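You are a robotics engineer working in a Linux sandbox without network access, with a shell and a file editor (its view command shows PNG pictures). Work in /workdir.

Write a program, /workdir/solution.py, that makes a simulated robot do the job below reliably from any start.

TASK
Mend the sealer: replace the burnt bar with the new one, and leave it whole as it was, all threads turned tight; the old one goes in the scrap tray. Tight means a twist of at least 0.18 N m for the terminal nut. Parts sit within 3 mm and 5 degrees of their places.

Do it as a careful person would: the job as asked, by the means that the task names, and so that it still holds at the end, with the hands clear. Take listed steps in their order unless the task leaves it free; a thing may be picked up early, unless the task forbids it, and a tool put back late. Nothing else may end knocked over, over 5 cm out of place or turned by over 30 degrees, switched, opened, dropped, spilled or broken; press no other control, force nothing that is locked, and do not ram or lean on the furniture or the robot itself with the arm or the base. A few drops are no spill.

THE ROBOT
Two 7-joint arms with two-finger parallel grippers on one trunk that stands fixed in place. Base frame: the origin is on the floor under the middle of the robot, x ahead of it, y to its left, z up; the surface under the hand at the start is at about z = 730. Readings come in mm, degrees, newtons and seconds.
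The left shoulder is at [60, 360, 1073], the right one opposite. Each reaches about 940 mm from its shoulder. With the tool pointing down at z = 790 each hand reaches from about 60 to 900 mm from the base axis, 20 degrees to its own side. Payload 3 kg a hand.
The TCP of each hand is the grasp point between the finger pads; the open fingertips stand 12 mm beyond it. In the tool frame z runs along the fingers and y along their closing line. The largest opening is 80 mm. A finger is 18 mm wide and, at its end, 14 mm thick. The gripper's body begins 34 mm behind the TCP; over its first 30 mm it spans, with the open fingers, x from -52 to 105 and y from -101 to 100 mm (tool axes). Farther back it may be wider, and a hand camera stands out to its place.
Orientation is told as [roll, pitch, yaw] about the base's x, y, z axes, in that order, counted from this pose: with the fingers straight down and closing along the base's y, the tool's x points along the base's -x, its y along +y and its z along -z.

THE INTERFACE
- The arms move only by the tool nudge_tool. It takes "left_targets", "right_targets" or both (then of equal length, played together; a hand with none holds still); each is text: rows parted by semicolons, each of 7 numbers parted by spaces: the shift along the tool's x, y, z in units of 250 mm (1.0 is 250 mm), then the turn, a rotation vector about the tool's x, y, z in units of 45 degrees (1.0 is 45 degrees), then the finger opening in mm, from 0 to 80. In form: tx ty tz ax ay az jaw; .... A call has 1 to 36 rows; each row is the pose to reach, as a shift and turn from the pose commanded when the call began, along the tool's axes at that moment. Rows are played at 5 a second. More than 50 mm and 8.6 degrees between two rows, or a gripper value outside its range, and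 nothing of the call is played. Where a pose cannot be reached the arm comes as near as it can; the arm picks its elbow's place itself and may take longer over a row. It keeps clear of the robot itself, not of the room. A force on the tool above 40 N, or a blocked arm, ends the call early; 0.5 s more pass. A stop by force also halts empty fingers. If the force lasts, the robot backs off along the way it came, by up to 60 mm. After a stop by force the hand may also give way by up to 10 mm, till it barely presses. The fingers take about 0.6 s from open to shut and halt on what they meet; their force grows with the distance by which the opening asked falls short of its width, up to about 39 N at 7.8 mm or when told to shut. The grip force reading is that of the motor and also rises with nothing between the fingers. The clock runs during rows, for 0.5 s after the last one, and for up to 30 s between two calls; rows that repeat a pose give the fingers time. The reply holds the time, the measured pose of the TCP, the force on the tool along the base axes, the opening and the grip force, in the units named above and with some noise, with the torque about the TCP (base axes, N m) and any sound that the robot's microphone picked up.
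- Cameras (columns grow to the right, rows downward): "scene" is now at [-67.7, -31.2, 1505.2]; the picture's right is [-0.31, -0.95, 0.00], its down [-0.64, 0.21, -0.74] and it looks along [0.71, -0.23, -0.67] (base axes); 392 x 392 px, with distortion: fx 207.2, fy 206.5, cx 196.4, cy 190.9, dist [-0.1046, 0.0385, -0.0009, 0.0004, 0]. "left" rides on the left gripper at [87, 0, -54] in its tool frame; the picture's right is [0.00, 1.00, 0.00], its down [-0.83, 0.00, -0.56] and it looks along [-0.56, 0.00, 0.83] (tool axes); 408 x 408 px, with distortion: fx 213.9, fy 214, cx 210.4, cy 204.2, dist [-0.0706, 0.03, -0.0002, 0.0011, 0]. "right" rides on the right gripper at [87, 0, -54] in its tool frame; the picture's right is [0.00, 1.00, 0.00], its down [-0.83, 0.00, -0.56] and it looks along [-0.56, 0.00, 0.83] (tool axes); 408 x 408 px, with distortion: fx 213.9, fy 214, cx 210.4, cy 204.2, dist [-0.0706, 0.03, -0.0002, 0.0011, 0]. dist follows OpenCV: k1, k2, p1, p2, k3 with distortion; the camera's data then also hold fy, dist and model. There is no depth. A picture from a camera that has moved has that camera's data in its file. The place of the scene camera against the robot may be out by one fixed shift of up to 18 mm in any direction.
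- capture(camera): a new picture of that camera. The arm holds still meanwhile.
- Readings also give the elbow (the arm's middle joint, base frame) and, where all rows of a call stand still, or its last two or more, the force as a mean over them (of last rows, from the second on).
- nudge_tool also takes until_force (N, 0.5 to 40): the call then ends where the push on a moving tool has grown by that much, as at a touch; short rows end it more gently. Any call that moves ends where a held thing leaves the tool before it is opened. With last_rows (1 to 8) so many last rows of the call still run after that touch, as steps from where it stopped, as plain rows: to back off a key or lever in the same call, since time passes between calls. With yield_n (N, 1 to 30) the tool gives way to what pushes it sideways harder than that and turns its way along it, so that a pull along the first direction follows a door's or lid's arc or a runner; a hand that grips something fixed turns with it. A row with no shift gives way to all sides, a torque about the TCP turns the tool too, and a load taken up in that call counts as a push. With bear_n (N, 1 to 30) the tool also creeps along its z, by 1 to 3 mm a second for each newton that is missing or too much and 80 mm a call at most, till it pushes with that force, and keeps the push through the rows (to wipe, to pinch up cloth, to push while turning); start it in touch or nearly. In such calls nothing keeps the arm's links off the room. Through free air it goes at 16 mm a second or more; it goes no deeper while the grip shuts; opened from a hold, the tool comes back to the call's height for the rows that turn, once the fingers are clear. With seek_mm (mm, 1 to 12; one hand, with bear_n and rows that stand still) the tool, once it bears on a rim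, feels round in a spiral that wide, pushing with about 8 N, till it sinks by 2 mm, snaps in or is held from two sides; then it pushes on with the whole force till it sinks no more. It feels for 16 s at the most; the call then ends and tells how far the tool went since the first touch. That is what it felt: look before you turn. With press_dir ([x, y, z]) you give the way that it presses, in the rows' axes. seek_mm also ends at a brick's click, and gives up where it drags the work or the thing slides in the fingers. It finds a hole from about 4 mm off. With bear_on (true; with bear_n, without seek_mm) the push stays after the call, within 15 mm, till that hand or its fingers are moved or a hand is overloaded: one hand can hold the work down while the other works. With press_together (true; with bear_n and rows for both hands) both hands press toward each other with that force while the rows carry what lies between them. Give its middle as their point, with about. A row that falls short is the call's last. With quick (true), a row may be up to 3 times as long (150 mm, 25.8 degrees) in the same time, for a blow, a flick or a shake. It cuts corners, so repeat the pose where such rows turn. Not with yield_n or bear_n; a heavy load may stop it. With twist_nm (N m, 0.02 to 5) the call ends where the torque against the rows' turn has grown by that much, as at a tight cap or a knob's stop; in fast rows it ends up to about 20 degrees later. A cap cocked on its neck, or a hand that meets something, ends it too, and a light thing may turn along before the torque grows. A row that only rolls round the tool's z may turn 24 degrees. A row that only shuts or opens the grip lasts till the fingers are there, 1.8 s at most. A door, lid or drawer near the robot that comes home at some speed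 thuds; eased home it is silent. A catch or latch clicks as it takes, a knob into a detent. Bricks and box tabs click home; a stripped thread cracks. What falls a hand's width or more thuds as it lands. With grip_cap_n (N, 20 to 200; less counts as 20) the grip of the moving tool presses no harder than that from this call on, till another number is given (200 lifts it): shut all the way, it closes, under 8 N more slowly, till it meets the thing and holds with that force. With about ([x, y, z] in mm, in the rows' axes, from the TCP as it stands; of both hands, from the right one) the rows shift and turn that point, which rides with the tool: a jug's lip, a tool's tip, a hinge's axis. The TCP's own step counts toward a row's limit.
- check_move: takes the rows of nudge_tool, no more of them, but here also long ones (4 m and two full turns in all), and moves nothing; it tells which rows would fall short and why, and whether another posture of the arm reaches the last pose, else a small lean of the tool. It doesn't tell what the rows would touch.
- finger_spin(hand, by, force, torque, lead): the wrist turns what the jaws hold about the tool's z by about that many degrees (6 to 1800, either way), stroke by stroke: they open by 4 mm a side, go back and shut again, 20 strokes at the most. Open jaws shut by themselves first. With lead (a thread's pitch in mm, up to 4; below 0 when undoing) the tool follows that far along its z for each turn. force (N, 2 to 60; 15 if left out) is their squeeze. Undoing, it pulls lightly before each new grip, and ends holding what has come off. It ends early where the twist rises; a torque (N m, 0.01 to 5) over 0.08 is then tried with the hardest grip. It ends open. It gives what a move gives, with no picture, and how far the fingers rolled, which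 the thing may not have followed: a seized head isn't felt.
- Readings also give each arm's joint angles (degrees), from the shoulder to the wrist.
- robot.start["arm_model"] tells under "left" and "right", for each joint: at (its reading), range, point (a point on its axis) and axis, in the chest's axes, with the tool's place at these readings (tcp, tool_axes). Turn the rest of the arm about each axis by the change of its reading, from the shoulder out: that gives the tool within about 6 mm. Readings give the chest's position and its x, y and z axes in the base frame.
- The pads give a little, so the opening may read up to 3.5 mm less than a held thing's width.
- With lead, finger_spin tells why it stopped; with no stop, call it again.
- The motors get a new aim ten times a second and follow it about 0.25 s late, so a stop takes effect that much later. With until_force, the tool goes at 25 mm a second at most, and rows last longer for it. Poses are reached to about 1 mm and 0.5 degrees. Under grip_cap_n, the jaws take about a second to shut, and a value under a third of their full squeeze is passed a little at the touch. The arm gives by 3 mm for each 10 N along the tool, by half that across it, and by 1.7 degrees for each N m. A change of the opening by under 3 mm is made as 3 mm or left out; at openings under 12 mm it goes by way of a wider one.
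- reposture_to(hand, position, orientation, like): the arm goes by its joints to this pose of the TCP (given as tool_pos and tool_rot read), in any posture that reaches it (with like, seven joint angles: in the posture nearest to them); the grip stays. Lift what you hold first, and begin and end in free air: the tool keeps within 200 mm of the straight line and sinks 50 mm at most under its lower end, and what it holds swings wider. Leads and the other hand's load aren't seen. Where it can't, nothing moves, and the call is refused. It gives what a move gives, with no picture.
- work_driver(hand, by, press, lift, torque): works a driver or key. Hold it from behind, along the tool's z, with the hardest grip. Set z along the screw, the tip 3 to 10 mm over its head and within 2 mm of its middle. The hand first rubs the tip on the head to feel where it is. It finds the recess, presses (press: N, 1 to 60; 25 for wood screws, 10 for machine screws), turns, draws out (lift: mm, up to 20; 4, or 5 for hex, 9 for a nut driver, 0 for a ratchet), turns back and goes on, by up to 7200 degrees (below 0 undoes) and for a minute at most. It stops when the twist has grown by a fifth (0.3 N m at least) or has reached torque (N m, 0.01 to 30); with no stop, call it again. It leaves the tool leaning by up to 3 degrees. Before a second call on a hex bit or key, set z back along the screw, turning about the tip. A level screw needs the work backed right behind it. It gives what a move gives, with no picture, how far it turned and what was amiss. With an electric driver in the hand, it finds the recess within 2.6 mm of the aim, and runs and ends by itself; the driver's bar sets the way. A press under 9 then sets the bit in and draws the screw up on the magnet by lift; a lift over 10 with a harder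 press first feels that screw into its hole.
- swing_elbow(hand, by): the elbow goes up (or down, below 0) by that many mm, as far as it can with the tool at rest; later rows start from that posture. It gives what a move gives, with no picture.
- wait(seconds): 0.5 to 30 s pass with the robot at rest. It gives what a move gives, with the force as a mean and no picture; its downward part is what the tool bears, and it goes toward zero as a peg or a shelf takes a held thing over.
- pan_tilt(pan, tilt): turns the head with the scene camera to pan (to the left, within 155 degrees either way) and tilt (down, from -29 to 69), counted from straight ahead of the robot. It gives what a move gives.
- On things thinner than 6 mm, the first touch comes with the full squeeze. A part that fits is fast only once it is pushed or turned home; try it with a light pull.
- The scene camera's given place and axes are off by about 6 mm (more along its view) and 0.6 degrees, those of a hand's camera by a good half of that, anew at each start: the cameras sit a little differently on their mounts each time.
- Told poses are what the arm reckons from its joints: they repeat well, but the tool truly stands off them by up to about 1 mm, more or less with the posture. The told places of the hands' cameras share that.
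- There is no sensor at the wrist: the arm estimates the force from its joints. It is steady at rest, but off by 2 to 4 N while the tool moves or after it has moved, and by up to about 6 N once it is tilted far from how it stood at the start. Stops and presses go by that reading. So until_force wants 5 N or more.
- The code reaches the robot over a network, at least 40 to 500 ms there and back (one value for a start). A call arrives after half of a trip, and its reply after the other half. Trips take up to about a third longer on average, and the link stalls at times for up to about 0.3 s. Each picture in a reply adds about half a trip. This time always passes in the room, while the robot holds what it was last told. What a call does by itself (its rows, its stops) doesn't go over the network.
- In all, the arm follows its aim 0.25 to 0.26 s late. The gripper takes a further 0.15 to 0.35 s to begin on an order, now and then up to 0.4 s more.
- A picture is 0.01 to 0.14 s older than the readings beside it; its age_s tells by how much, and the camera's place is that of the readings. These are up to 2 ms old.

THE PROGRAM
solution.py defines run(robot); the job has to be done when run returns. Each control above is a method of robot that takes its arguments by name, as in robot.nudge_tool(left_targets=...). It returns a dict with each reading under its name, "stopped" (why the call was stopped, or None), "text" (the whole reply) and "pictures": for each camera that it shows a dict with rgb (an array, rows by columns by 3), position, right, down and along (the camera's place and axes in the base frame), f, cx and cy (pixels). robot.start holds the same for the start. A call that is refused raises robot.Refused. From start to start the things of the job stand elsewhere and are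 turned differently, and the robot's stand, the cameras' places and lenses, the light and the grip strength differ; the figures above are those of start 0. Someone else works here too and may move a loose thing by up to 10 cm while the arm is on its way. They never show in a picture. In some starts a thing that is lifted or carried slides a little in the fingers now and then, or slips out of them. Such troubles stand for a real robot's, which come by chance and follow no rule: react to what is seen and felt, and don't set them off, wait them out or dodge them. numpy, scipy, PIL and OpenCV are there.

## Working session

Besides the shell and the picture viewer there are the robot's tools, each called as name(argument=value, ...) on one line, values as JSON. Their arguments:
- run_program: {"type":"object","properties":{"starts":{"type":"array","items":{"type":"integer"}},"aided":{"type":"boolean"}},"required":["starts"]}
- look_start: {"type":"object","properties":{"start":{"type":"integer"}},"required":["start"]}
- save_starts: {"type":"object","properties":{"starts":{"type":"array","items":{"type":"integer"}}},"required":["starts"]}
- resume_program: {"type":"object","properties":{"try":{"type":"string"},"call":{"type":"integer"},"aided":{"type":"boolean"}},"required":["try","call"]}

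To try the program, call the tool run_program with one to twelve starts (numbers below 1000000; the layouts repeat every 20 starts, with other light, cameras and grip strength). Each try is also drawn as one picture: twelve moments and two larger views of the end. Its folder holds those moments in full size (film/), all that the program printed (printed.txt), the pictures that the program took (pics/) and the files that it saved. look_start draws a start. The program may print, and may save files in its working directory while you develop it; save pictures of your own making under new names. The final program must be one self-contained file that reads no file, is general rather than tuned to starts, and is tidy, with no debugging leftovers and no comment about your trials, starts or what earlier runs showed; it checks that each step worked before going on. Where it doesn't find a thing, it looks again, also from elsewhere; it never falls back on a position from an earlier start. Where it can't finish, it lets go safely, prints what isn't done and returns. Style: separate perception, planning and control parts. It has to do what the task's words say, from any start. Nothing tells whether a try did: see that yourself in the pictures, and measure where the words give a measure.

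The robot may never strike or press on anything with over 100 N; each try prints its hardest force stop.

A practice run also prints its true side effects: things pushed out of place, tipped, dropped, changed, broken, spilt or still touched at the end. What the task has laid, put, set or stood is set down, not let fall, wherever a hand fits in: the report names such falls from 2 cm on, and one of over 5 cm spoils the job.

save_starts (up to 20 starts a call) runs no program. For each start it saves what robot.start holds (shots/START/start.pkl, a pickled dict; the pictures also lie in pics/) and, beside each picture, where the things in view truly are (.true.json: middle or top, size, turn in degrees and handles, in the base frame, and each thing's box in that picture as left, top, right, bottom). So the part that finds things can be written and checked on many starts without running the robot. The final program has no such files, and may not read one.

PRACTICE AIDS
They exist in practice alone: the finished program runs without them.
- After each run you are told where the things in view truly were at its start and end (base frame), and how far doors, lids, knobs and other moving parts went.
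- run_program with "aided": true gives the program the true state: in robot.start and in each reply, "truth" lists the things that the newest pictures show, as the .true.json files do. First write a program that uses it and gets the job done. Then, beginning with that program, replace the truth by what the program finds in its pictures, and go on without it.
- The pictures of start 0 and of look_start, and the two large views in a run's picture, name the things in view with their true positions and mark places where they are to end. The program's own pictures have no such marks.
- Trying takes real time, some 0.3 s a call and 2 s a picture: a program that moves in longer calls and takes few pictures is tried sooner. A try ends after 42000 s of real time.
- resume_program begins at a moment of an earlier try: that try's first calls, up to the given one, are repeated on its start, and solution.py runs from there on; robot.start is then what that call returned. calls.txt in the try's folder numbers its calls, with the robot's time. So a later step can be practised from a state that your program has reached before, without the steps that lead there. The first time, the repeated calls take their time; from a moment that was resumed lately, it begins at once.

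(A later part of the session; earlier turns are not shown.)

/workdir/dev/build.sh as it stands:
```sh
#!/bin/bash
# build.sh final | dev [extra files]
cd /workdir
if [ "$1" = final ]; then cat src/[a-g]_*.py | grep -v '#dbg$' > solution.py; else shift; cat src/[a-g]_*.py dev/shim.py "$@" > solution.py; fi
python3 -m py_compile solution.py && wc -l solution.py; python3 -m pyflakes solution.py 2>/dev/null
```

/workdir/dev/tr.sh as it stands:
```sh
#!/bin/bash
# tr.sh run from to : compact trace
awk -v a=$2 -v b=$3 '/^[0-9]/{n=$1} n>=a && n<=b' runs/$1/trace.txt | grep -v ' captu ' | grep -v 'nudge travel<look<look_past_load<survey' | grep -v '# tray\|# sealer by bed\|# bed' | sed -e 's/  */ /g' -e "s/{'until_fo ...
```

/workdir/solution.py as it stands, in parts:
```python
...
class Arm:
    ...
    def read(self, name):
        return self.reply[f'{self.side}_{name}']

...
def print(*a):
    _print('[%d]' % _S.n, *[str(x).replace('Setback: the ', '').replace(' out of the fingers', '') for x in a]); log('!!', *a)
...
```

```bash
cd /workdir && python3 /tmp/b4.py bar 3; python3 /tmp/b4.py nut 3; sed -i 's/; python3 -m pyflakes.*//' dev/build.sh; python3 - <<'E'
# crude undefined-name check
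import symtable,builtins
s=open('/workdir/solution.py').read(); t=symtable.symtable(s,'s','exec'); G={x.get_name() for x in t.get_symbols() if x.is_assigned() or x.is_imported() or x.is_namespace()}
def walk(t):
    for x in t.get_symbols():
        if x.is_global() and x.get_name() not in G and not hasattr(builtins,x.get_name()): print('undefined',x.get_name(),t.get_name())
        if t.get_type()=='function' and x.is_local() and not x.is_referenced() and not x.is_parameter() and x.get_name()!='_' and not any(x.get_name() in [y.get_name() for y in c.get_symbols()] for c in t.get_children()): print('unused',x.get_name(),t.get_name())
        if t.get_type()=='function' and x.is_local() and x.get_name() in G: print('shadows',x.get_name(),t.get_name())
    for c in t.get_children(): walk(c)
walk(t)
E
```

```text
bar Counter({'1 drags': 42, '0 drags': 38}) 3.4170219898223877
nut Counter({'0 drags': 76, '1 drags': 3, 'none': 1}) 1.6140203475952148
undefined _S top
shadows z at_height
shadows width circle
shadows z circle
unused gap __init__
unused side __init__
shadows z __init__
shadows z __init__
shadows width boxes
unused which boxes
shadows width box_outline
shadows run outline
shadows line __init__
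shadows offset __init__
unused reach fit_outline
shadows z find_rings
shadows z find_dark_spots
shadows z genexpr
shadows width bar_grips
shadows offset bar_grips
shadows width nut_grips
unused top plain_grips
unused face plain_grips
unused width plain_grips
shadows width plain_grips
shadows offset plain_grips
unused top presses
unused tops presses
shadows z distances
shadows width settled
shadows z boxes
unused moves drags
shadows part play
shadows width grip
shadows offset thread_bar_on_studs
shadows offset set_nut_on_stud
shadows part attempt
undefined _S log
undefined _S print
unused known call
undefined _S run
unused bench _experiment
```

run_program(starts=[46,47,50,51,52,53,54,55], aided=true)

```text
start 46: the program ran to its end; ended at 895 s after 380 calls; force stops 0; side effects: sealer case was pushed out of place; picture: runs/037_start46/film.png
truly, at the start (base frame, mm): new bar middle [515.0, -60.0, 747.0], turned -75.0 degrees; terminal nut middle [688.0, -45.0, 811.0], turned -90.0 degrees; terminal nut middle [688.0, -245.0, 811.0], turned -90.0 degrees; burnt bar middle [688.0, -145.0, 799.0], turned -90.0 degrees; sealer scrap top [529.0, -365.0, 734.0], turned -99.0 degrees; bar rest middle [515.0, -60.0, 736.0], turned -75.0 degrees; sealer press arm middle [688.0, -348.0, 987.0], turned to 100.0 degrees (shut 0.0, open 100.0); scrap tray middle [529.0, -365.0, 741.0], turned -99.0 degrees; thumb nut middle [568.0, 220.0, 737.0], turned -90.0 degrees; filling funnel middle [708.0, 190.0, 782.0], turned -90.0 degrees; funnel rest middle [708.0, 190.0, 745.0], turned -90.0 degrees; bag sealer middle [685.0, -181.0, 788.0], turned -90.0 degrees; ring arm middle [553.0, 348.0, 738.0], turned 0.0 degrees; filling stand base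 middle [688.0, 350.0, 819.0], turned -90.0 degrees
truly, at the end (base frame, mm): new bar middle [728.0, -187.0, 793.0], turned -116.0 degrees; terminal nut middle [438.0, -65.0, 737.0], turned 25.0 degrees; terminal nut middle [458.0, -204.0, 737.0], turned 85.0 degrees; burnt bar middle [533.0, -364.0, 739.0], turned -100.0 degrees; sealer scrap top [531.0, -365.0, 734.0], turned -99.0 degrees; sealer press arm middle [666.0, -381.0, 987.0], turned to 100.0 degrees (shut 0.0, open 100.0); scrap tray middle [531.0, -365.0, 741.0], turned -99.0 degrees; bar rest middle [515.0, -60.0, 736.0], turned -75.0 degrees; ring arm middle [553.0, 348.0, 738.0], turned 0.0 degrees; spacer sleeve middle [633.0, 475.0, 797.0], turned -90.0 degrees; thumb nut middle [568.0, 220.0, 737.0], turned -90.0 degrees; bag sealer middle [735.0, -229.0, 788.0], turned -116.0 degrees; bag spout middle [578.0, 545.0, 763.0], turned -90.0 degrees; filling stand base middle [688.0, 350.0, 819.0], turned -90.0 degrees; filling funnel middle [708.0, 190.0, 782.0], turned -90.0 degrees
truly, parts that move: sealer press arm turns from 0 (shut) to 100 (open) degrees: 100 at the start, 100 to 100 on the way, 100 at the end
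[103] burnt bar slipped.
[161] new bar slipped.
[242] arm fell short of a pose.
[249] arm fell short of a pose.
[256] arm fell short of a pose.
[263] arm fell short of a pose.
[270] arm fell short of a pose.
[277] arm fell short of a pose.
[284] arm fell short of a pose.
[292] arm fell short of a pose.
[299] arm fell short of a pose.
[306] arm fell short of a pose.
[313] arm fell short of a pose.
[320] arm fell short of a pose.
[327] arm fell short of a pose.
[334] arm fell short of a pose.
[341] arm fell short of a pose.
[344] done ['the new bar is not on the sealer', 'the inner nut has not been tightened', 'the outer nut has not been tightened']

start 47: the program ran to its end; ended at 1357 s after 719 calls; force stops 0; side effects: none; picture: runs/037_start47/film.png
truly, at the start (base frame, mm): new bar middle [526.0, -67.0, 747.0], turned -122.0 degrees; terminal nut middle [688.0, -45.0, 811.0], turned -90.0 degrees; terminal nut middle [688.0, -245.0, 811.0], turned -90.0 degrees; burnt bar middle [688.0, -145.0, 799.0], turned -90.0 degrees; sealer scrap top [519.0, -356.0, 734.0], turned -103.0 degrees; sealer press arm middle [688.0, -348.0, 987.0], turned to 100.0 degrees (shut 0.0, open 100.0); filling funnel middle [708.0, 190.0, 782.0], turned -90.0 degrees; scrap tray middle [519.0, -356.0, 741.0], turned -103.0 degrees; bar rest middle [526.0, -67.0, 736.0], turned -122.0 degrees; funnel rest middle [708.0, 190.0, 745.0], turned -90.0 degrees; bag sealer middle [685.0, -181.0, 788.0], turned -90.0 degrees; thumb nut middle [568.0, 220.0, 737.0], turned -90.0 degrees; sealer leaflet middle [903.0, -138.0, 863.0], turned -83.0 degrees
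truly, at the end (base frame, mm): new bar middle [688.0, -147.0, 799.0], turned -90.0 degrees; terminal nut middle [688.0, -46.0, 811.0], turned -47.0 degrees; terminal nut middle [687.0, -246.0, 811.0], turned 18.0 degrees; burnt bar middle [524.0, -356.0, 739.0], turned -101.0 degrees; sealer scrap top [524.0, -358.0, 734.0], turned -101.0 degrees; scrap tray middle [524.0, -358.0, 741.0], turned -101.0 degrees; sealer press arm middle [687.0, -349.0, 987.0], turned to 100.0 degrees (shut 0.0, open 100.0); bag sealer middle [684.0, -182.0, 788.0], turned -90.0 degrees; bar rest middle [526.0, -67.0, 736.0], turned -122.0 degrees; ring arm middle [553.0, 348.0, 738.0], turned 0.0 degrees; spacer sleeve middle [633.0, 475.0, 797.0], turned -90.0 degrees; thumb nut middle [568.0, 220.0, 737.0], turned -90.0 degrees; bag spout middle [578.0, 545.0, 763.0], turned -90.0 degrees; filling stand base middle [688.0, 350.0, 819.0], turned -90.0 degrees; filling funnel middle [708.0, 190.0, 782.0], turned -90.0 degrees
truly, parts that move: sealer press arm turns from 0 (shut) to 100 (open) degrees: 100 at the start, 100 to 100 on the way, 100 at the end
[87] outer nut slipped.
[150] burnt bar slipped.
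[193] burnt bar does not lie in the scrap tray.
[219] new bar slipped.
[241] outer nut is not where it was.
[270] outer nut slipped.
[608] burnt bar slipped.
[658] done []

start 50: the program ran to its end; ended at 1234 s after 608 calls; force stops 0; side effects: none; picture: runs/037_start50/film.png
truly, at the start (base frame, mm): new bar middle [547.0, -1.0, 747.0], turned -91.0 degrees; terminal nut middle [688.0, -45.0, 811.0], turned -90.0 degrees; terminal nut middle [688.0, -245.0, 811.0], turned -90.0 degrees; burnt bar middle [688.0, -145.0, 799.0], turned -90.0 degrees; sealer scrap top [497.0, -306.0, 734.0], turned -100.0 degrees; sealer press arm middle [688.0, -348.0, 987.0], turned to 100.0 degrees (shut 0.0, open 100.0); bar rest middle [547.0, -1.0, 736.0], turned -91.0 degrees; scrap tray middle [497.0, -306.0, 741.0], turned -100.0 degrees; thumb nut middle [568.0, 220.0, 737.0], turned -90.0 degrees; filling funnel middle [708.0, 190.0, 782.0], turned -90.0 degrees; funnel rest middle [708.0, 190.0, 745.0], turned -90.0 degrees; bag sealer middle [685.0, -181.0, 788.0], turned -90.0 degrees; ring arm middle [553.0, 347.0, 738.0], turned 0.0 degrees
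truly, at the end (base frame, mm): new bar middle [686.0, -145.0, 799.0], turned -90.0 degrees; terminal nut middle [687.0, -45.0, 811.0], turned 3.0 degrees; terminal nut middle [687.0, -245.0, 811.0], turned 39.0 degrees; burnt bar middle [497.0, -306.0, 739.0], turned -100.0 degrees; sealer scrap top [497.0, -306.0, 734.0], turned -100.0 degrees; sealer press arm middle [687.0, -348.0, 987.0], turned to 100.0 degrees (shut 0.0, open 100.0); bag sealer middle [684.0, -181.0, 788.0], turned -90.0 degrees; sealer leaflet middle [855.0, -247.0, 863.0], turned -89.0 degrees; bar rest middle [548.0, -1.0, 736.0], turned -91.0 degrees; scrap tray middle [497.0, -306.0, 741.0], turned -100.0 degrees; ring arm middle [553.0, 347.0, 738.0], turned 0.0 degrees; spacer sleeve middle [633.0, 475.0, 797.0], turned -90.0 degrees; thumb nut middle [568.0, 220.0, 737.0], turned -90.0 degrees; bag spout middle [578.0, 545.0, 763.0], turned -90.0 degrees; filling funnel middle [708.0, 190.0, 782.0], turned -90.0 degrees; filling stand base middle [688.0, 350.0, 819.0], turned -90.0 degrees
truly, parts that move: sealer press arm turns from 0 (shut) to 100 (open) degrees: 100 at the start, 100 to 100 on the way, 100 at the end
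[95] outer nut slipped.
[154] burnt bar slipped.
[187] burnt bar slipped.
[233] new bar slipped.
[365] inner nut is not where it was.
[394] inner nut slipped.
[551] done []

start 51: the program ran to its end; ended at 1748 s after 868 calls; force stops 0; side effects: none; picture: runs/037_start51/film.png
truly, at the start (base frame, mm): new bar middle [529.0, -27.0, 747.0], turned -72.0 degrees; terminal nut middle [688.0, -45.0, 811.0], turned -90.0 degrees; terminal nut middle [688.0, -245.0, 811.0], turned -90.0 degrees; burnt bar middle [688.0, -145.0, 799.0], turned -90.0 degrees; sealer scrap top [556.0, -322.0, 734.0], turned -96.0 degrees; sealer press arm middle [688.0, -348.0, 987.0], turned to 100.0 degrees (shut 0.0, open 100.0); scrap tray middle [556.0, -322.0, 741.0], turned -96.0 degrees; filling funnel middle [708.0, 190.0, 782.0], turned -90.0 degrees; thumb nut middle [568.0, 220.0, 737.0], turned -90.0 degrees; bar rest middle [529.0, -27.0, 736.0], turned -72.0 degrees; funnel rest middle [708.0, 190.0, 745.0], turned -90.0 degrees; ring arm middle [553.0, 348.0, 738.0], turned 0.0 degrees; bag sealer middle [685.0, -181.0, 788.0], turned -90.0 degrees; filling stand base middle [688.0, 350.0, 819.0], turned -90.0 degrees
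truly, at the end (base frame, mm): new bar middle [687.0, -145.0, 799.0], turned -90.0 degrees; terminal nut middle [686.0, -45.0, 811.0], turned 2.0 degrees; terminal nut middle [623.0, -230.0, 743.0], turned -94.0 degrees; burnt bar middle [557.0, -333.0, 739.0], turned -96.0 degrees; sealer scrap top [557.0, -323.0, 734.0], turned -96.0 degrees; sealer press arm middle [688.0, -347.0, 987.0], turned to 100.0 degrees (shut 0.0, open 100.0); bag sealer middle [684.0, -181.0, 788.0], turned -90.0 degrees; bar rest middle [526.0, -28.0, 736.0], turned -74.0 degrees; sealer leaflet middle [854.0, -258.0, 863.0], turned -89.0 degrees; scrap tray middle [557.0, -323.0, 741.0], turned -96.0 degrees; ring arm middle [553.0, 348.0, 738.0], turned 0.0 degrees; spacer sleeve middle [633.0, 475.0, 797.0], turned -90.0 degrees; thumb nut middle [568.0, 220.0, 737.0], turned -90.0 degrees; bag spout middle [578.0, 545.0, 763.0], turned -90.0 degrees; filling funnel middle [708.0, 190.0, 782.0], turned -90.0 degrees; filling stand base middle [688.0, 350.0, 819.0], turned -90.0 degrees
truly, parts that move: sealer press arm turns from 0 (shut) to 100 (open) degrees: 100 at the start, 100 to 100 on the way, 100 at the end
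[57] inner nut slipped.
[167] burnt bar slipped.
[214] new bar slipped.
[239] new bar slipped.
[321] outer nut slipped.
[441] inner nut slipped.
[499] inner nut was not found.
[521] inner nut was not felt where it was seen.
[585] inner nut was not found.
[607] inner nut was not felt where it was seen.
[629] inner nut was not felt where it was seen.
[652] inner nut was not felt where it was seen.
[711] inner nut was not found.
[722] done ['the inner nut has not been tightened']

start 52: the program ran to its end; ended at 1377 s after 703 calls; force stops 0; side effects: none; picture: runs/037_start52/film.png
truly, at the start (base frame, mm): new bar middle [458.0, -85.0, 747.0], turned -80.0 degrees; terminal nut middle [638.0, -95.0, 811.0], turned -90.0 degrees; terminal nut middle [638.0, -295.0, 811.0], turned -90.0 degrees; burnt bar middle [638.0, -195.0, 799.0], turned -90.0 degrees; sealer scrap top [486.0, -381.0, 734.0], turned -86.0 degrees; sealer press arm middle [638.0, -398.0, 987.0], turned to 100.0 degrees (shut 0.0, open 100.0); filling funnel middle [658.0, 140.0, 782.0], turned -90.0 degrees; scrap tray middle [486.0, -381.0, 741.0], turned -86.0 degrees; sealer leaflet middle [800.0, -152.0, 863.0], turned -92.0 degrees; funnel rest middle [658.0, 140.0, 745.0], turned -90.0 degrees; bar rest middle [458.0, -85.0, 736.0], turned -80.0 degrees; thumb nut middle [518.0, 170.0, 737.0], turned -90.0 degrees; bag sealer middle [635.0, -231.0, 788.0], turned -90.0 degrees; filling stand base middle [638.0, 300.0, 819.0], turned -90.0 degrees; ring arm middle [503.0, 298.0, 738.0], turned 0.0 degrees; filling stand leaflet middle [877.0, 300.0, 863.0], turned -90.0 degrees
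truly, at the end (base frame, mm): new bar middle [638.0, -195.0, 799.0], turned -90.0 degrees; terminal nut middle [638.0, -95.0, 811.0], turned 7.0 degrees; burnt bar middle [482.0, -380.0, 739.0], turned -86.0 degrees; sealer scrap top [486.0, -381.0, 734.0], turned -85.0 degrees; scrap tray middle [486.0, -381.0, 741.0], turned -85.0 degrees; sealer press arm middle [637.0, -398.0, 987.0], turned to 100.0 degrees (shut 0.0, open 100.0); bag sealer middle [635.0, -231.0, 788.0], turned -90.0 degrees; bar rest middle [458.0, -85.0, 736.0], turned -80.0 degrees; spacer sleeve middle [583.0, 425.0, 797.0], turned -90.0 degrees; ring arm middle [503.0, 298.0, 738.0], turned 0.0 degrees; bag spout middle [528.0, 495.0, 763.0], turned -90.0 degrees; thumb nut middle [518.0, 170.0, 737.0], turned -90.0 degrees; filling stand base middle [638.0, 300.0, 819.0], turned -90.0 degrees; sealer leaflet middle [800.0, -152.0, 863.0], turned -92.0 degrees; filling funnel middle [658.0, 140.0, 782.0], turned -90.0 degrees
truly, parts that move: sealer press arm turns from 0 (shut) to 100 (open) degrees: 100 at the start, 100 to 100 on the way, 100 at the end
[102] burnt bar slipped.
[196] new bar slipped.
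[210] hand touched something where it expected room.
[224] hand touched something where it expected room.
[238] hand touched something where it expected room.
[443] inner nut slipped.
[642] done []

start 53: the program ran to its end; ended at 1425 s after 696 calls; force stops 0; side effects: none; picture: runs/037_start53/film.png
truly, at the start (base frame, mm): new bar middle [467.0, -150.0, 747.0], turned -99.0 degrees; terminal nut middle [688.0, -45.0, 811.0], turned -90.0 degrees; terminal nut middle [688.0, -245.0, 811.0], turned -90.0 degrees; burnt bar middle [688.0, -145.0, 799.0], turned -90.0 degrees; sealer scrap top [564.0, -293.0, 734.0], turned -93.0 degrees; sealer press arm middle [688.0, -348.0, 987.0], turned to 100.0 degrees (shut 0.0, open 100.0); thumb nut middle [568.0, 220.0, 737.0], turned -90.0 degrees; filling funnel middle [708.0, 190.0, 782.0], turned -90.0 degrees; scrap tray middle [564.0, -293.0, 741.0], turned -93.0 degrees; bar rest middle [467.0, -150.0, 736.0], turned -99.0 degrees; funnel rest middle [708.0, 190.0, 745.0], turned -90.0 degrees; ring arm middle [553.0, 348.0, 738.0], turned 0.0 degrees; bag sealer middle [685.0, -181.0, 788.0], turned -90.0 degrees
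truly, at the end (base frame, mm): new bar middle [649.0, -146.0, 793.0], turned -95.0 degrees; terminal nut middle [438.0, 15.0, 737.0], turned 17.0 degrees; terminal nut middle [418.0, -325.0, 737.0], turned 72.0 degrees; burnt bar middle [559.0, -292.0, 739.0], turned -93.0 degrees; sealer scrap top [559.0, -292.0, 734.0], turned -93.0 degrees; sealer press arm middle [688.0, -348.0, 987.0], turned to 100.0 degrees (shut 0.0, open 100.0); bag sealer middle [685.0, -181.0, 788.0], turned -90.0 degrees; sealer leaflet middle [866.0, -167.0, 863.0], turned -91.0 degrees; bar rest middle [467.0, -150.0, 736.0], turned -99.0 degrees; scrap tray middle [559.0, -292.0, 741.0], turned -93.0 degrees; ring arm middle [553.0, 348.0, 738.0], turned 0.0 degrees; spacer sleeve middle [633.0, 475.0, 797.0], turned -90.0 degrees; thumb nut middle [568.0, 220.0, 737.0], turned -90.0 degrees; bag spout middle [578.0, 545.0, 763.0], turned -90.0 degrees; filling funnel middle [708.0, 190.0, 782.0], turned -90.0 degrees; filling stand base middle [688.0, 350.0, 819.0], turned -90.0 degrees
truly, parts that move: sealer press arm turns from 0 (shut) to 100 (open) degrees: 100 at the start, 100 to 100 on the way, 100 at the end
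[61] inner nut slipped.
[136] outer nut slipped.
[181] burnt bar slipped.
[231] new bar slipped.
[266] hand has no room at the new bar.
[303] hand has no room at the new bar.
[375] new bar is not where it was.
[426] hand has no room at the new bar.
[471] new bar was not found.
[517] hand has no room at the new bar.
[564] new bar was not found.
[574] done ['the new bar is not on the sealer', 'the inner nut has not been tightened', 'the outer nut has not been tightened']

start 54: the program ran to its end; ended at 1468 s after 670 calls; force stops 0; side effects: none; picture: runs/037_start54/film.png
truly, at the start (base frame, mm): new bar middle [511.0, -2.0, 747.0], turned -94.0 degrees; terminal nut middle [638.0, -45.0, 811.0], turned -90.0 degrees; terminal nut middle [638.0, -245.0, 811.0], turned -90.0 degrees; burnt bar middle [638.0, -145.0, 799.0], turned -90.0 degrees; sealer scrap top [494.0, -301.0, 734.0], turned -87.0 degrees; sealer press arm middle [638.0, -348.0, 987.0], turned to 100.0 degrees (shut 0.0, open 100.0); filling funnel middle [658.0, 190.0, 782.0], turned -90.0 degrees; funnel rest middle [658.0, 190.0, 745.0], turned -90.0 degrees; thumb nut middle [518.0, 220.0, 737.0], turned -90.0 degrees; scrap tray middle [494.0, -301.0, 741.0], turned -87.0 degrees; bar rest middle [511.0, -2.0, 736.0], turned -94.0 degrees; filling stand base middle [638.0, 350.0, 819.0], turned -90.0 degrees; filling stand leaflet middle [877.0, 350.0, 863.0], turned -90.0 degrees; ring arm middle [503.0, 347.0, 738.0], turned 0.0 degrees; bag sealer middle [635.0, -181.0, 788.0], turned -90.0 degrees; sealer leaflet middle [803.0, -193.0, 863.0], turned -90.0 degrees
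truly, at the end (base frame, mm): new bar middle [638.0, -145.0, 799.0], turned -90.0 degrees; terminal nut middle [639.0, -45.0, 811.0], turned -51.0 degrees; terminal nut middle [637.0, -245.0, 811.0], turned -18.0 degrees; burnt bar middle [496.0, -302.0, 739.0], turned -87.0 degrees; sealer scrap top [492.0, -301.0, 734.0], turned -87.0 degrees; sealer press arm middle [637.0, -348.0, 987.0], turned to 100.0 degrees (shut 0.0, open 100.0); bag sealer middle [635.0, -181.0, 788.0], turned -90.0 degrees; sealer leaflet middle [803.0, -193.0, 863.0], turned -90.0 degrees; bar rest middle [511.0, -2.0, 736.0], turned -94.0 degrees; scrap tray middle [492.0, -301.0, 741.0], turned -87.0 degrees; ring arm middle [503.0, 347.0, 738.0], turned 0.0 degrees; spacer sleeve middle [583.0, 475.0, 797.0], turned -90.0 degrees; thumb nut middle [518.0, 220.0, 737.0], turned -90.0 degrees; bag spout middle [528.0, 545.0, 763.0], turned -90.0 degrees; filling funnel middle [658.0, 190.0, 782.0], turned -90.0 degrees; filling stand base middle [638.0, 350.0, 819.0], turned -90.0 degrees
truly, parts that move: sealer press arm turns from 0 (shut) to 100 (open) degrees: 100 at the start, 100 to 100 on the way, 100 at the end
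[61] inner nut slipped.
[88] hand touched something where it expected room.
[116] inner nut was not felt where it was seen.
[184] outer nut slipped.
[243] burnt bar slipped.
[313] new bar slipped.
[607] done []

start 55: the program ran to its end; ended at 1400 s after 614 calls; force stops 0; side effects: none; picture: runs/037_start55/film.png
truly, at the start (base frame, mm): new bar middle [520.0, -55.0, 747.0], turned -78.0 degrees; terminal nut middle [688.0, -45.0, 811.0], turned -90.0 degrees; terminal nut middle [688.0, -245.0, 811.0], turned -90.0 degrees; burnt bar middle [688.0, -145.0, 799.0], turned -90.0 degrees; sealer scrap top [558.0, -359.0, 734.0], turned -82.0 degrees; filling funnel middle [708.0, 190.0, 782.0], turned -90.0 degrees; sealer press arm middle [688.0, -348.0, 987.0], turned to 100.0 degrees (shut 0.0, open 100.0); funnel rest middle [708.0, 190.0, 745.0], turned -90.0 degrees; thumb nut middle [568.0, 220.0, 737.0], turned -90.0 degrees; scrap tray middle [558.0, -359.0, 741.0], turned -82.0 degrees; filling stand base middle [688.0, 350.0, 819.0], turned -90.0 degrees; bar rest middle [520.0, -55.0, 736.0], turned -78.0 degrees; ring arm middle [553.0, 347.0, 738.0], turned 0.0 degrees; bag sealer middle [685.0, -181.0, 788.0], turned -90.0 degrees; filling stand leaflet middle [927.0, 350.0, 863.0], turned -90.0 degrees; spacer sleeve middle [633.0, 475.0, 797.0], turned -90.0 degrees
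truly, at the end (base frame, mm): new bar middle [688.0, -145.0, 799.0], turned -90.0 degrees; terminal nut middle [689.0, -45.0, 811.0], turned 7.0 degrees; terminal nut middle [687.0, -245.0, 811.0], turned 32.0 degrees; burnt bar middle [550.0, -358.0, 739.0], turned -82.0 degrees; sealer scrap top [555.0, -360.0, 734.0], turned -82.0 degrees; sealer press arm middle [687.0, -348.0, 987.0], turned to 100.0 degrees (shut 0.0, open 100.0); bag sealer middle [685.0, -181.0, 788.0], turned -90.0 degrees; bar rest middle [520.0, -55.0, 736.0], turned -78.0 degrees; sealer leaflet middle [883.0, -231.0, 863.0], turned -80.0 degrees; scrap tray middle [555.0, -360.0, 741.0], turned -82.0 degrees; ring arm middle [553.0, 347.0, 738.0], turned 0.0 degrees; spacer sleeve middle [633.0, 475.0, 797.0], turned -90.0 degrees; thumb nut middle [568.0, 220.0, 737.0], turned -90.0 degrees; bag spout middle [578.0, 545.0, 763.0], turned -90.0 degrees; filling funnel middle [708.0, 190.0, 782.0], turned -90.0 degrees; filling stand base middle [688.0, 350.0, 819.0], turned -90.0 degrees
truly, parts that move: sealer press arm turns from 0 (shut) to 100 (open) degrees: 100 at the start, 100 to 100 on the way, 100 at the end
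[63] inner nut slipped.
[130] burnt bar slipped.
[189] new bar slipped.
[228] new bar slipped.
[282] outer nut slipped.
[565] done []
```

```bash
cd /workdir && dev/tr.sh 037_start46 160 243 175 | sed -e 's/ j \[[^]]*\] e[-0-9]*//' | grep -v '# taped\|# bare\|_looks' | cut -c1-170 | head -70; grep '# bed\|sealer by' runs/037_start46/trace.txt | tail -32 | head -12 | cut -c1-120
```

```text
 # bar in hand [-0.25 -0.11 2.08] [-0.32 0.02 0.2 ] [1. 1.]
 # INJECT (fit_new_bar new bar) 22
161 524.6 travel<thread_bar_on_studs<fit_new_bar<_experiment [676.3, -139.0, 846.6] [0.6, 0.0, 90.8] F [0.6, 2.1, 0.8] w 0.0 
 # !! Setback: the new bar slipped out of the fingers.
162 526.1 set_opening<draw_back<clear_hands<_experiment [676.3, -139.0, 846.6] [0.6, 0.0, 90.8] F [0.6, 2.2, 0.8] w 8.0 
163 528.2 feel<draw_back<clear_hands<_experiment uf12.0 [676.5, -139.4, 871.9] [0.6, 0.0, 90.8] F [2.5, 0.8, -1.4] w 8.0 
 # bar new bar [] None [0. 0.]
 # bar burnt bar [0.83 0.71 0.46] ([ 532.53 -365.61 742.44] 80.24 0.85) [1. 1.]
 # rest [513.44 -62.98 742.4 ] 104.79
 # guesses ((0.54 [ 681.39 -148.75 804.4 ] 93.00) (0.31 [ 718.89 -281.25 804.4 ] 150.00) (0.31 [756.39 28.75 804.4 ] 6.00) (0.19 [ 591.39 -236.25 742.4 ] 105.00))
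 # bar new bar [] None [0. 0.]
 # lies new bar [ 700.95 -149.55 782.69] 90.39 [ 0.99 0.01 -0.11] [-104.72 -14.39 -13.92 95.23 -13.46 -9.49] False
 # lies new bar [ 699.77 -149.58 782.57] 90.38 [ 0.98 0.01 -0.19] [-104.75 -13.2 -13.29 95.22 -12.3 -10.36] False
 # grip None False
 # drag [ 706.29 -149.74 807.88] [ 0.38 -0. 14. ] 9 [706.09 -59.74 807.88] 0.00
178 559.8 travel<drag<pick_up<fetch [707.2, -150.0, 832.9] [-0.2, 14.1, 0.2] F [1.5, 1.1, -0.4] w 69.9 
179 564.7 feel<drag<pick_up<fetch uf6.0 [706.5, -149.4, 806.0] [-0.1, 14.2, 0.5] F [0.1, 1.2, 0.4] w 69.9 21 the TOUCH 
180 567.8 drag<pick_up<fetch<fit_new_bar {'bear_n': 8.0} [706.2, -60.7, 805.9] [0.0, 13.7, 0.4] F [2.6, -1.2, 6.2] w 69.9 
181 569.1 drag<pick_up<fetch<fit_new_bar [705.2, -59.6, 827.5] [0.0, 13.9, 0.4] F [1.0, 2.3, -1.0] w 69.9 
 # bar new bar [] None [0. 0.]
 # bar burnt bar [0.83 0.71 0.46] ([ 532.38 -365.68 742.52] 80.26 0.37) [1. 1.]
 # rest [513.44 -62.98 742.4 ] 104.79
 # guesses ((0.55 [ 682.07 -149.58 804.4 ] 93.00) (0.21 [704.57 77.92 742.4 ] 123.00) (0.22 [694.57 97.92 804.4 ] 45.00) (0.33 [ 719.57 -282.08 804.4 ] 150.00))
 # bar new bar [] None [0. 0.]
 # bar new bar [] None [0. 0.]
 # bar burnt bar [0.83 0.68 0.42] ([ 532.21 -365.31 742.85] 80.33 0.40) [1. 1.]
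 # rest [513.44 -62.98 742.4 ] 104.79
 # guesses ((0.52 [ 679.57 -149.58 804.4 ] 93.00) (0.32 [754.57 52.92 804.4 ] 93.00) (0.21 [ 744.57 -172.08 742.4 ] 93.00) (0.19 [722.07 62.92 742.4 ] 129.00))
 # bar new bar [] None [0. 0.]
 # bar new bar [] None [0. 0.]
 # lies new bar [ 700.35 -149.26 782.25] 90.41 [ 0.99 0.01 -0.14] [-104.43 -13.83 -13.97 95.54 -12.83 -10.34] False
 # lies new bar [ 699.72 -149.7 783.03] 90.33 [ 0.98 0.01 -0.21] [-104.87 -13.05 -12.65 95.11 -12.33 -10.09] False
 # grip None False
 # drag [ 706.54 -149.83 808.26] [ 0.33 0. 14. ] 9 [706.34 -59.83 808.26] 0.00
215 652.6 travel<drag<pick_up<fetch [706.5, -149.4, 833.9] [-0.3, 13.9, -0.2] F [1.9, -1.1, 0.8] w 69.9 
216 657.7 feel<drag<pick_up<fetch uf6.0 [707.0, -149.4, 805.7] [0.0, 13.9, 0.3] F [2.9, 1.0, 1.8] w 69.9 21 the TOUCH 
217 660.9 drag<pick_up<fetch<fit_new_bar {'bear_n': 8.0} [707.4, -60.8, 805.3] [0.0, 13.8, 0.2] F [2.6, -2.9, 7.4] w 69.4 
218 662.2 drag<pick_up<fetch<fit_new_bar [705.7, -59.9, 826.5] [0.0, 13.9, 0.2] F [0.4, 1.4, -0.8] w 69.9 
 # bar new bar [] None [0. 0.]
 # bar burnt bar [0.84 0.72 0.48] ([ 532.27 -365.3 742.74] 80.26 0.53) [1. 1.]
 # rest [513.44 -62.98 742.4 ] 104.79
 # guesses ((0.54 [ 682.02 -152.2 804.4 ] 93.00) (0.30 [754.52 27.8 804.4 ] 6.00) (0.20 [722.02 60.3 742.4 ] 129.00) (0.23 [692.02 97.8 804.4 ] 42.00))
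 # bar new bar [] None [0. 0.]
 # bar new bar [] None [0. 0.]
 # bar burnt bar [0.83 0.69 0.43] ([ 532.14 -365.01 742.92] 80.31 0.66) [1. 1.]
 # rest [513.44 -62.98 742.4 ] 104.79
 # guesses ((0.44 [827.02 -62.2 742.4 ] 90.00) (0.37 [814.52 -62.2 754.4 ] 90.00) (0.34 [814.52 7.8 754.4 ] 93.00) (0.36 [827.02 12.8 742.4 ] 93.00))
 # lies new bar [832.9 -65.32 732.68] 89.44 [-0.02 0.12 -0.99] [ 6.32 17.07 -73.93 204.81 14.69 -49.51] False
238 728.2 travel<unwind<measure_sealer<fetch [449.4, -245.4, 1033.7] [0.2, -0.2, 2.5] F [0.8, 0.4, -1.0] w 79.7 
239 729.1 travel<unwind<measure_sealer<fetch [439.8, -249.3, 1040.0] [0.2, -0.2, 0.2] F [2.0, 1.6, -0.6] w 79.7 
240 731.6 repos reposture<unwind<measure_sealer<fetch {'hand': 'right', 'position': [440.0, -250.0, 1040.0], 'orientation': [np.float64(0.0), np.float64(0.0), np.float64(
241 739.5 travel<look<measure_sealer<fetch [817.0, -154.0, 870.7] [0.0, -0.1, -78.2] F [0.7, 1.2, 0.2] w 59.8 
242 740.9 travel<look<measure_sealer<fetch [840.2, -148.3, 861.5] [0.8, 0.0, -82.7] F [-2.0, 0.3, 3.7] w 59.8 ['right hand out of reach, approached as far a
 # !! Setback: the arm fell short of a pose.
243 742.4 set_opening<draw_back<clear_hands<_experiment [839.1, -148.7, 860.7] [0.2, 0.2, -83.2] F [0.8, 0.8, 0.3] w 67.8 
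   # sealer by bed ([ 0. -6.  0.] 89.99)
   # bed [-0.42  0.17] 0.12 [ 687.45 -145.    794.4 ] [0.86 0.93] [0.89 1.  ]
   # sealer by bed ([-2. -4.  0.] 90.10)
   # bed [-0.13 -0.12] -0.06 [ 687.33 -145.12  794.4 ] [0.7  0.97] [0.94 1.  ]
   # sealer by bed ([ 0. -4.  0.] 90.04)
   # bed [-0.31  0.28] 0.08 [ 687.01 -144.84  794.4 ] [0.74 0.91] [0.94 1.  ]
   # sealer by bed ([ 2. -4.  0.] 90.12)
   # sealer by bed ([ 2. -4.  0.] 90.12)
   # sealer by bed ([ 2. -4.  0.] 90.12)
   # sealer by bed ([ 2. -4.  0.] 90.12)
   # sealer by bed ([162. -26.   0.] 90.12)
```

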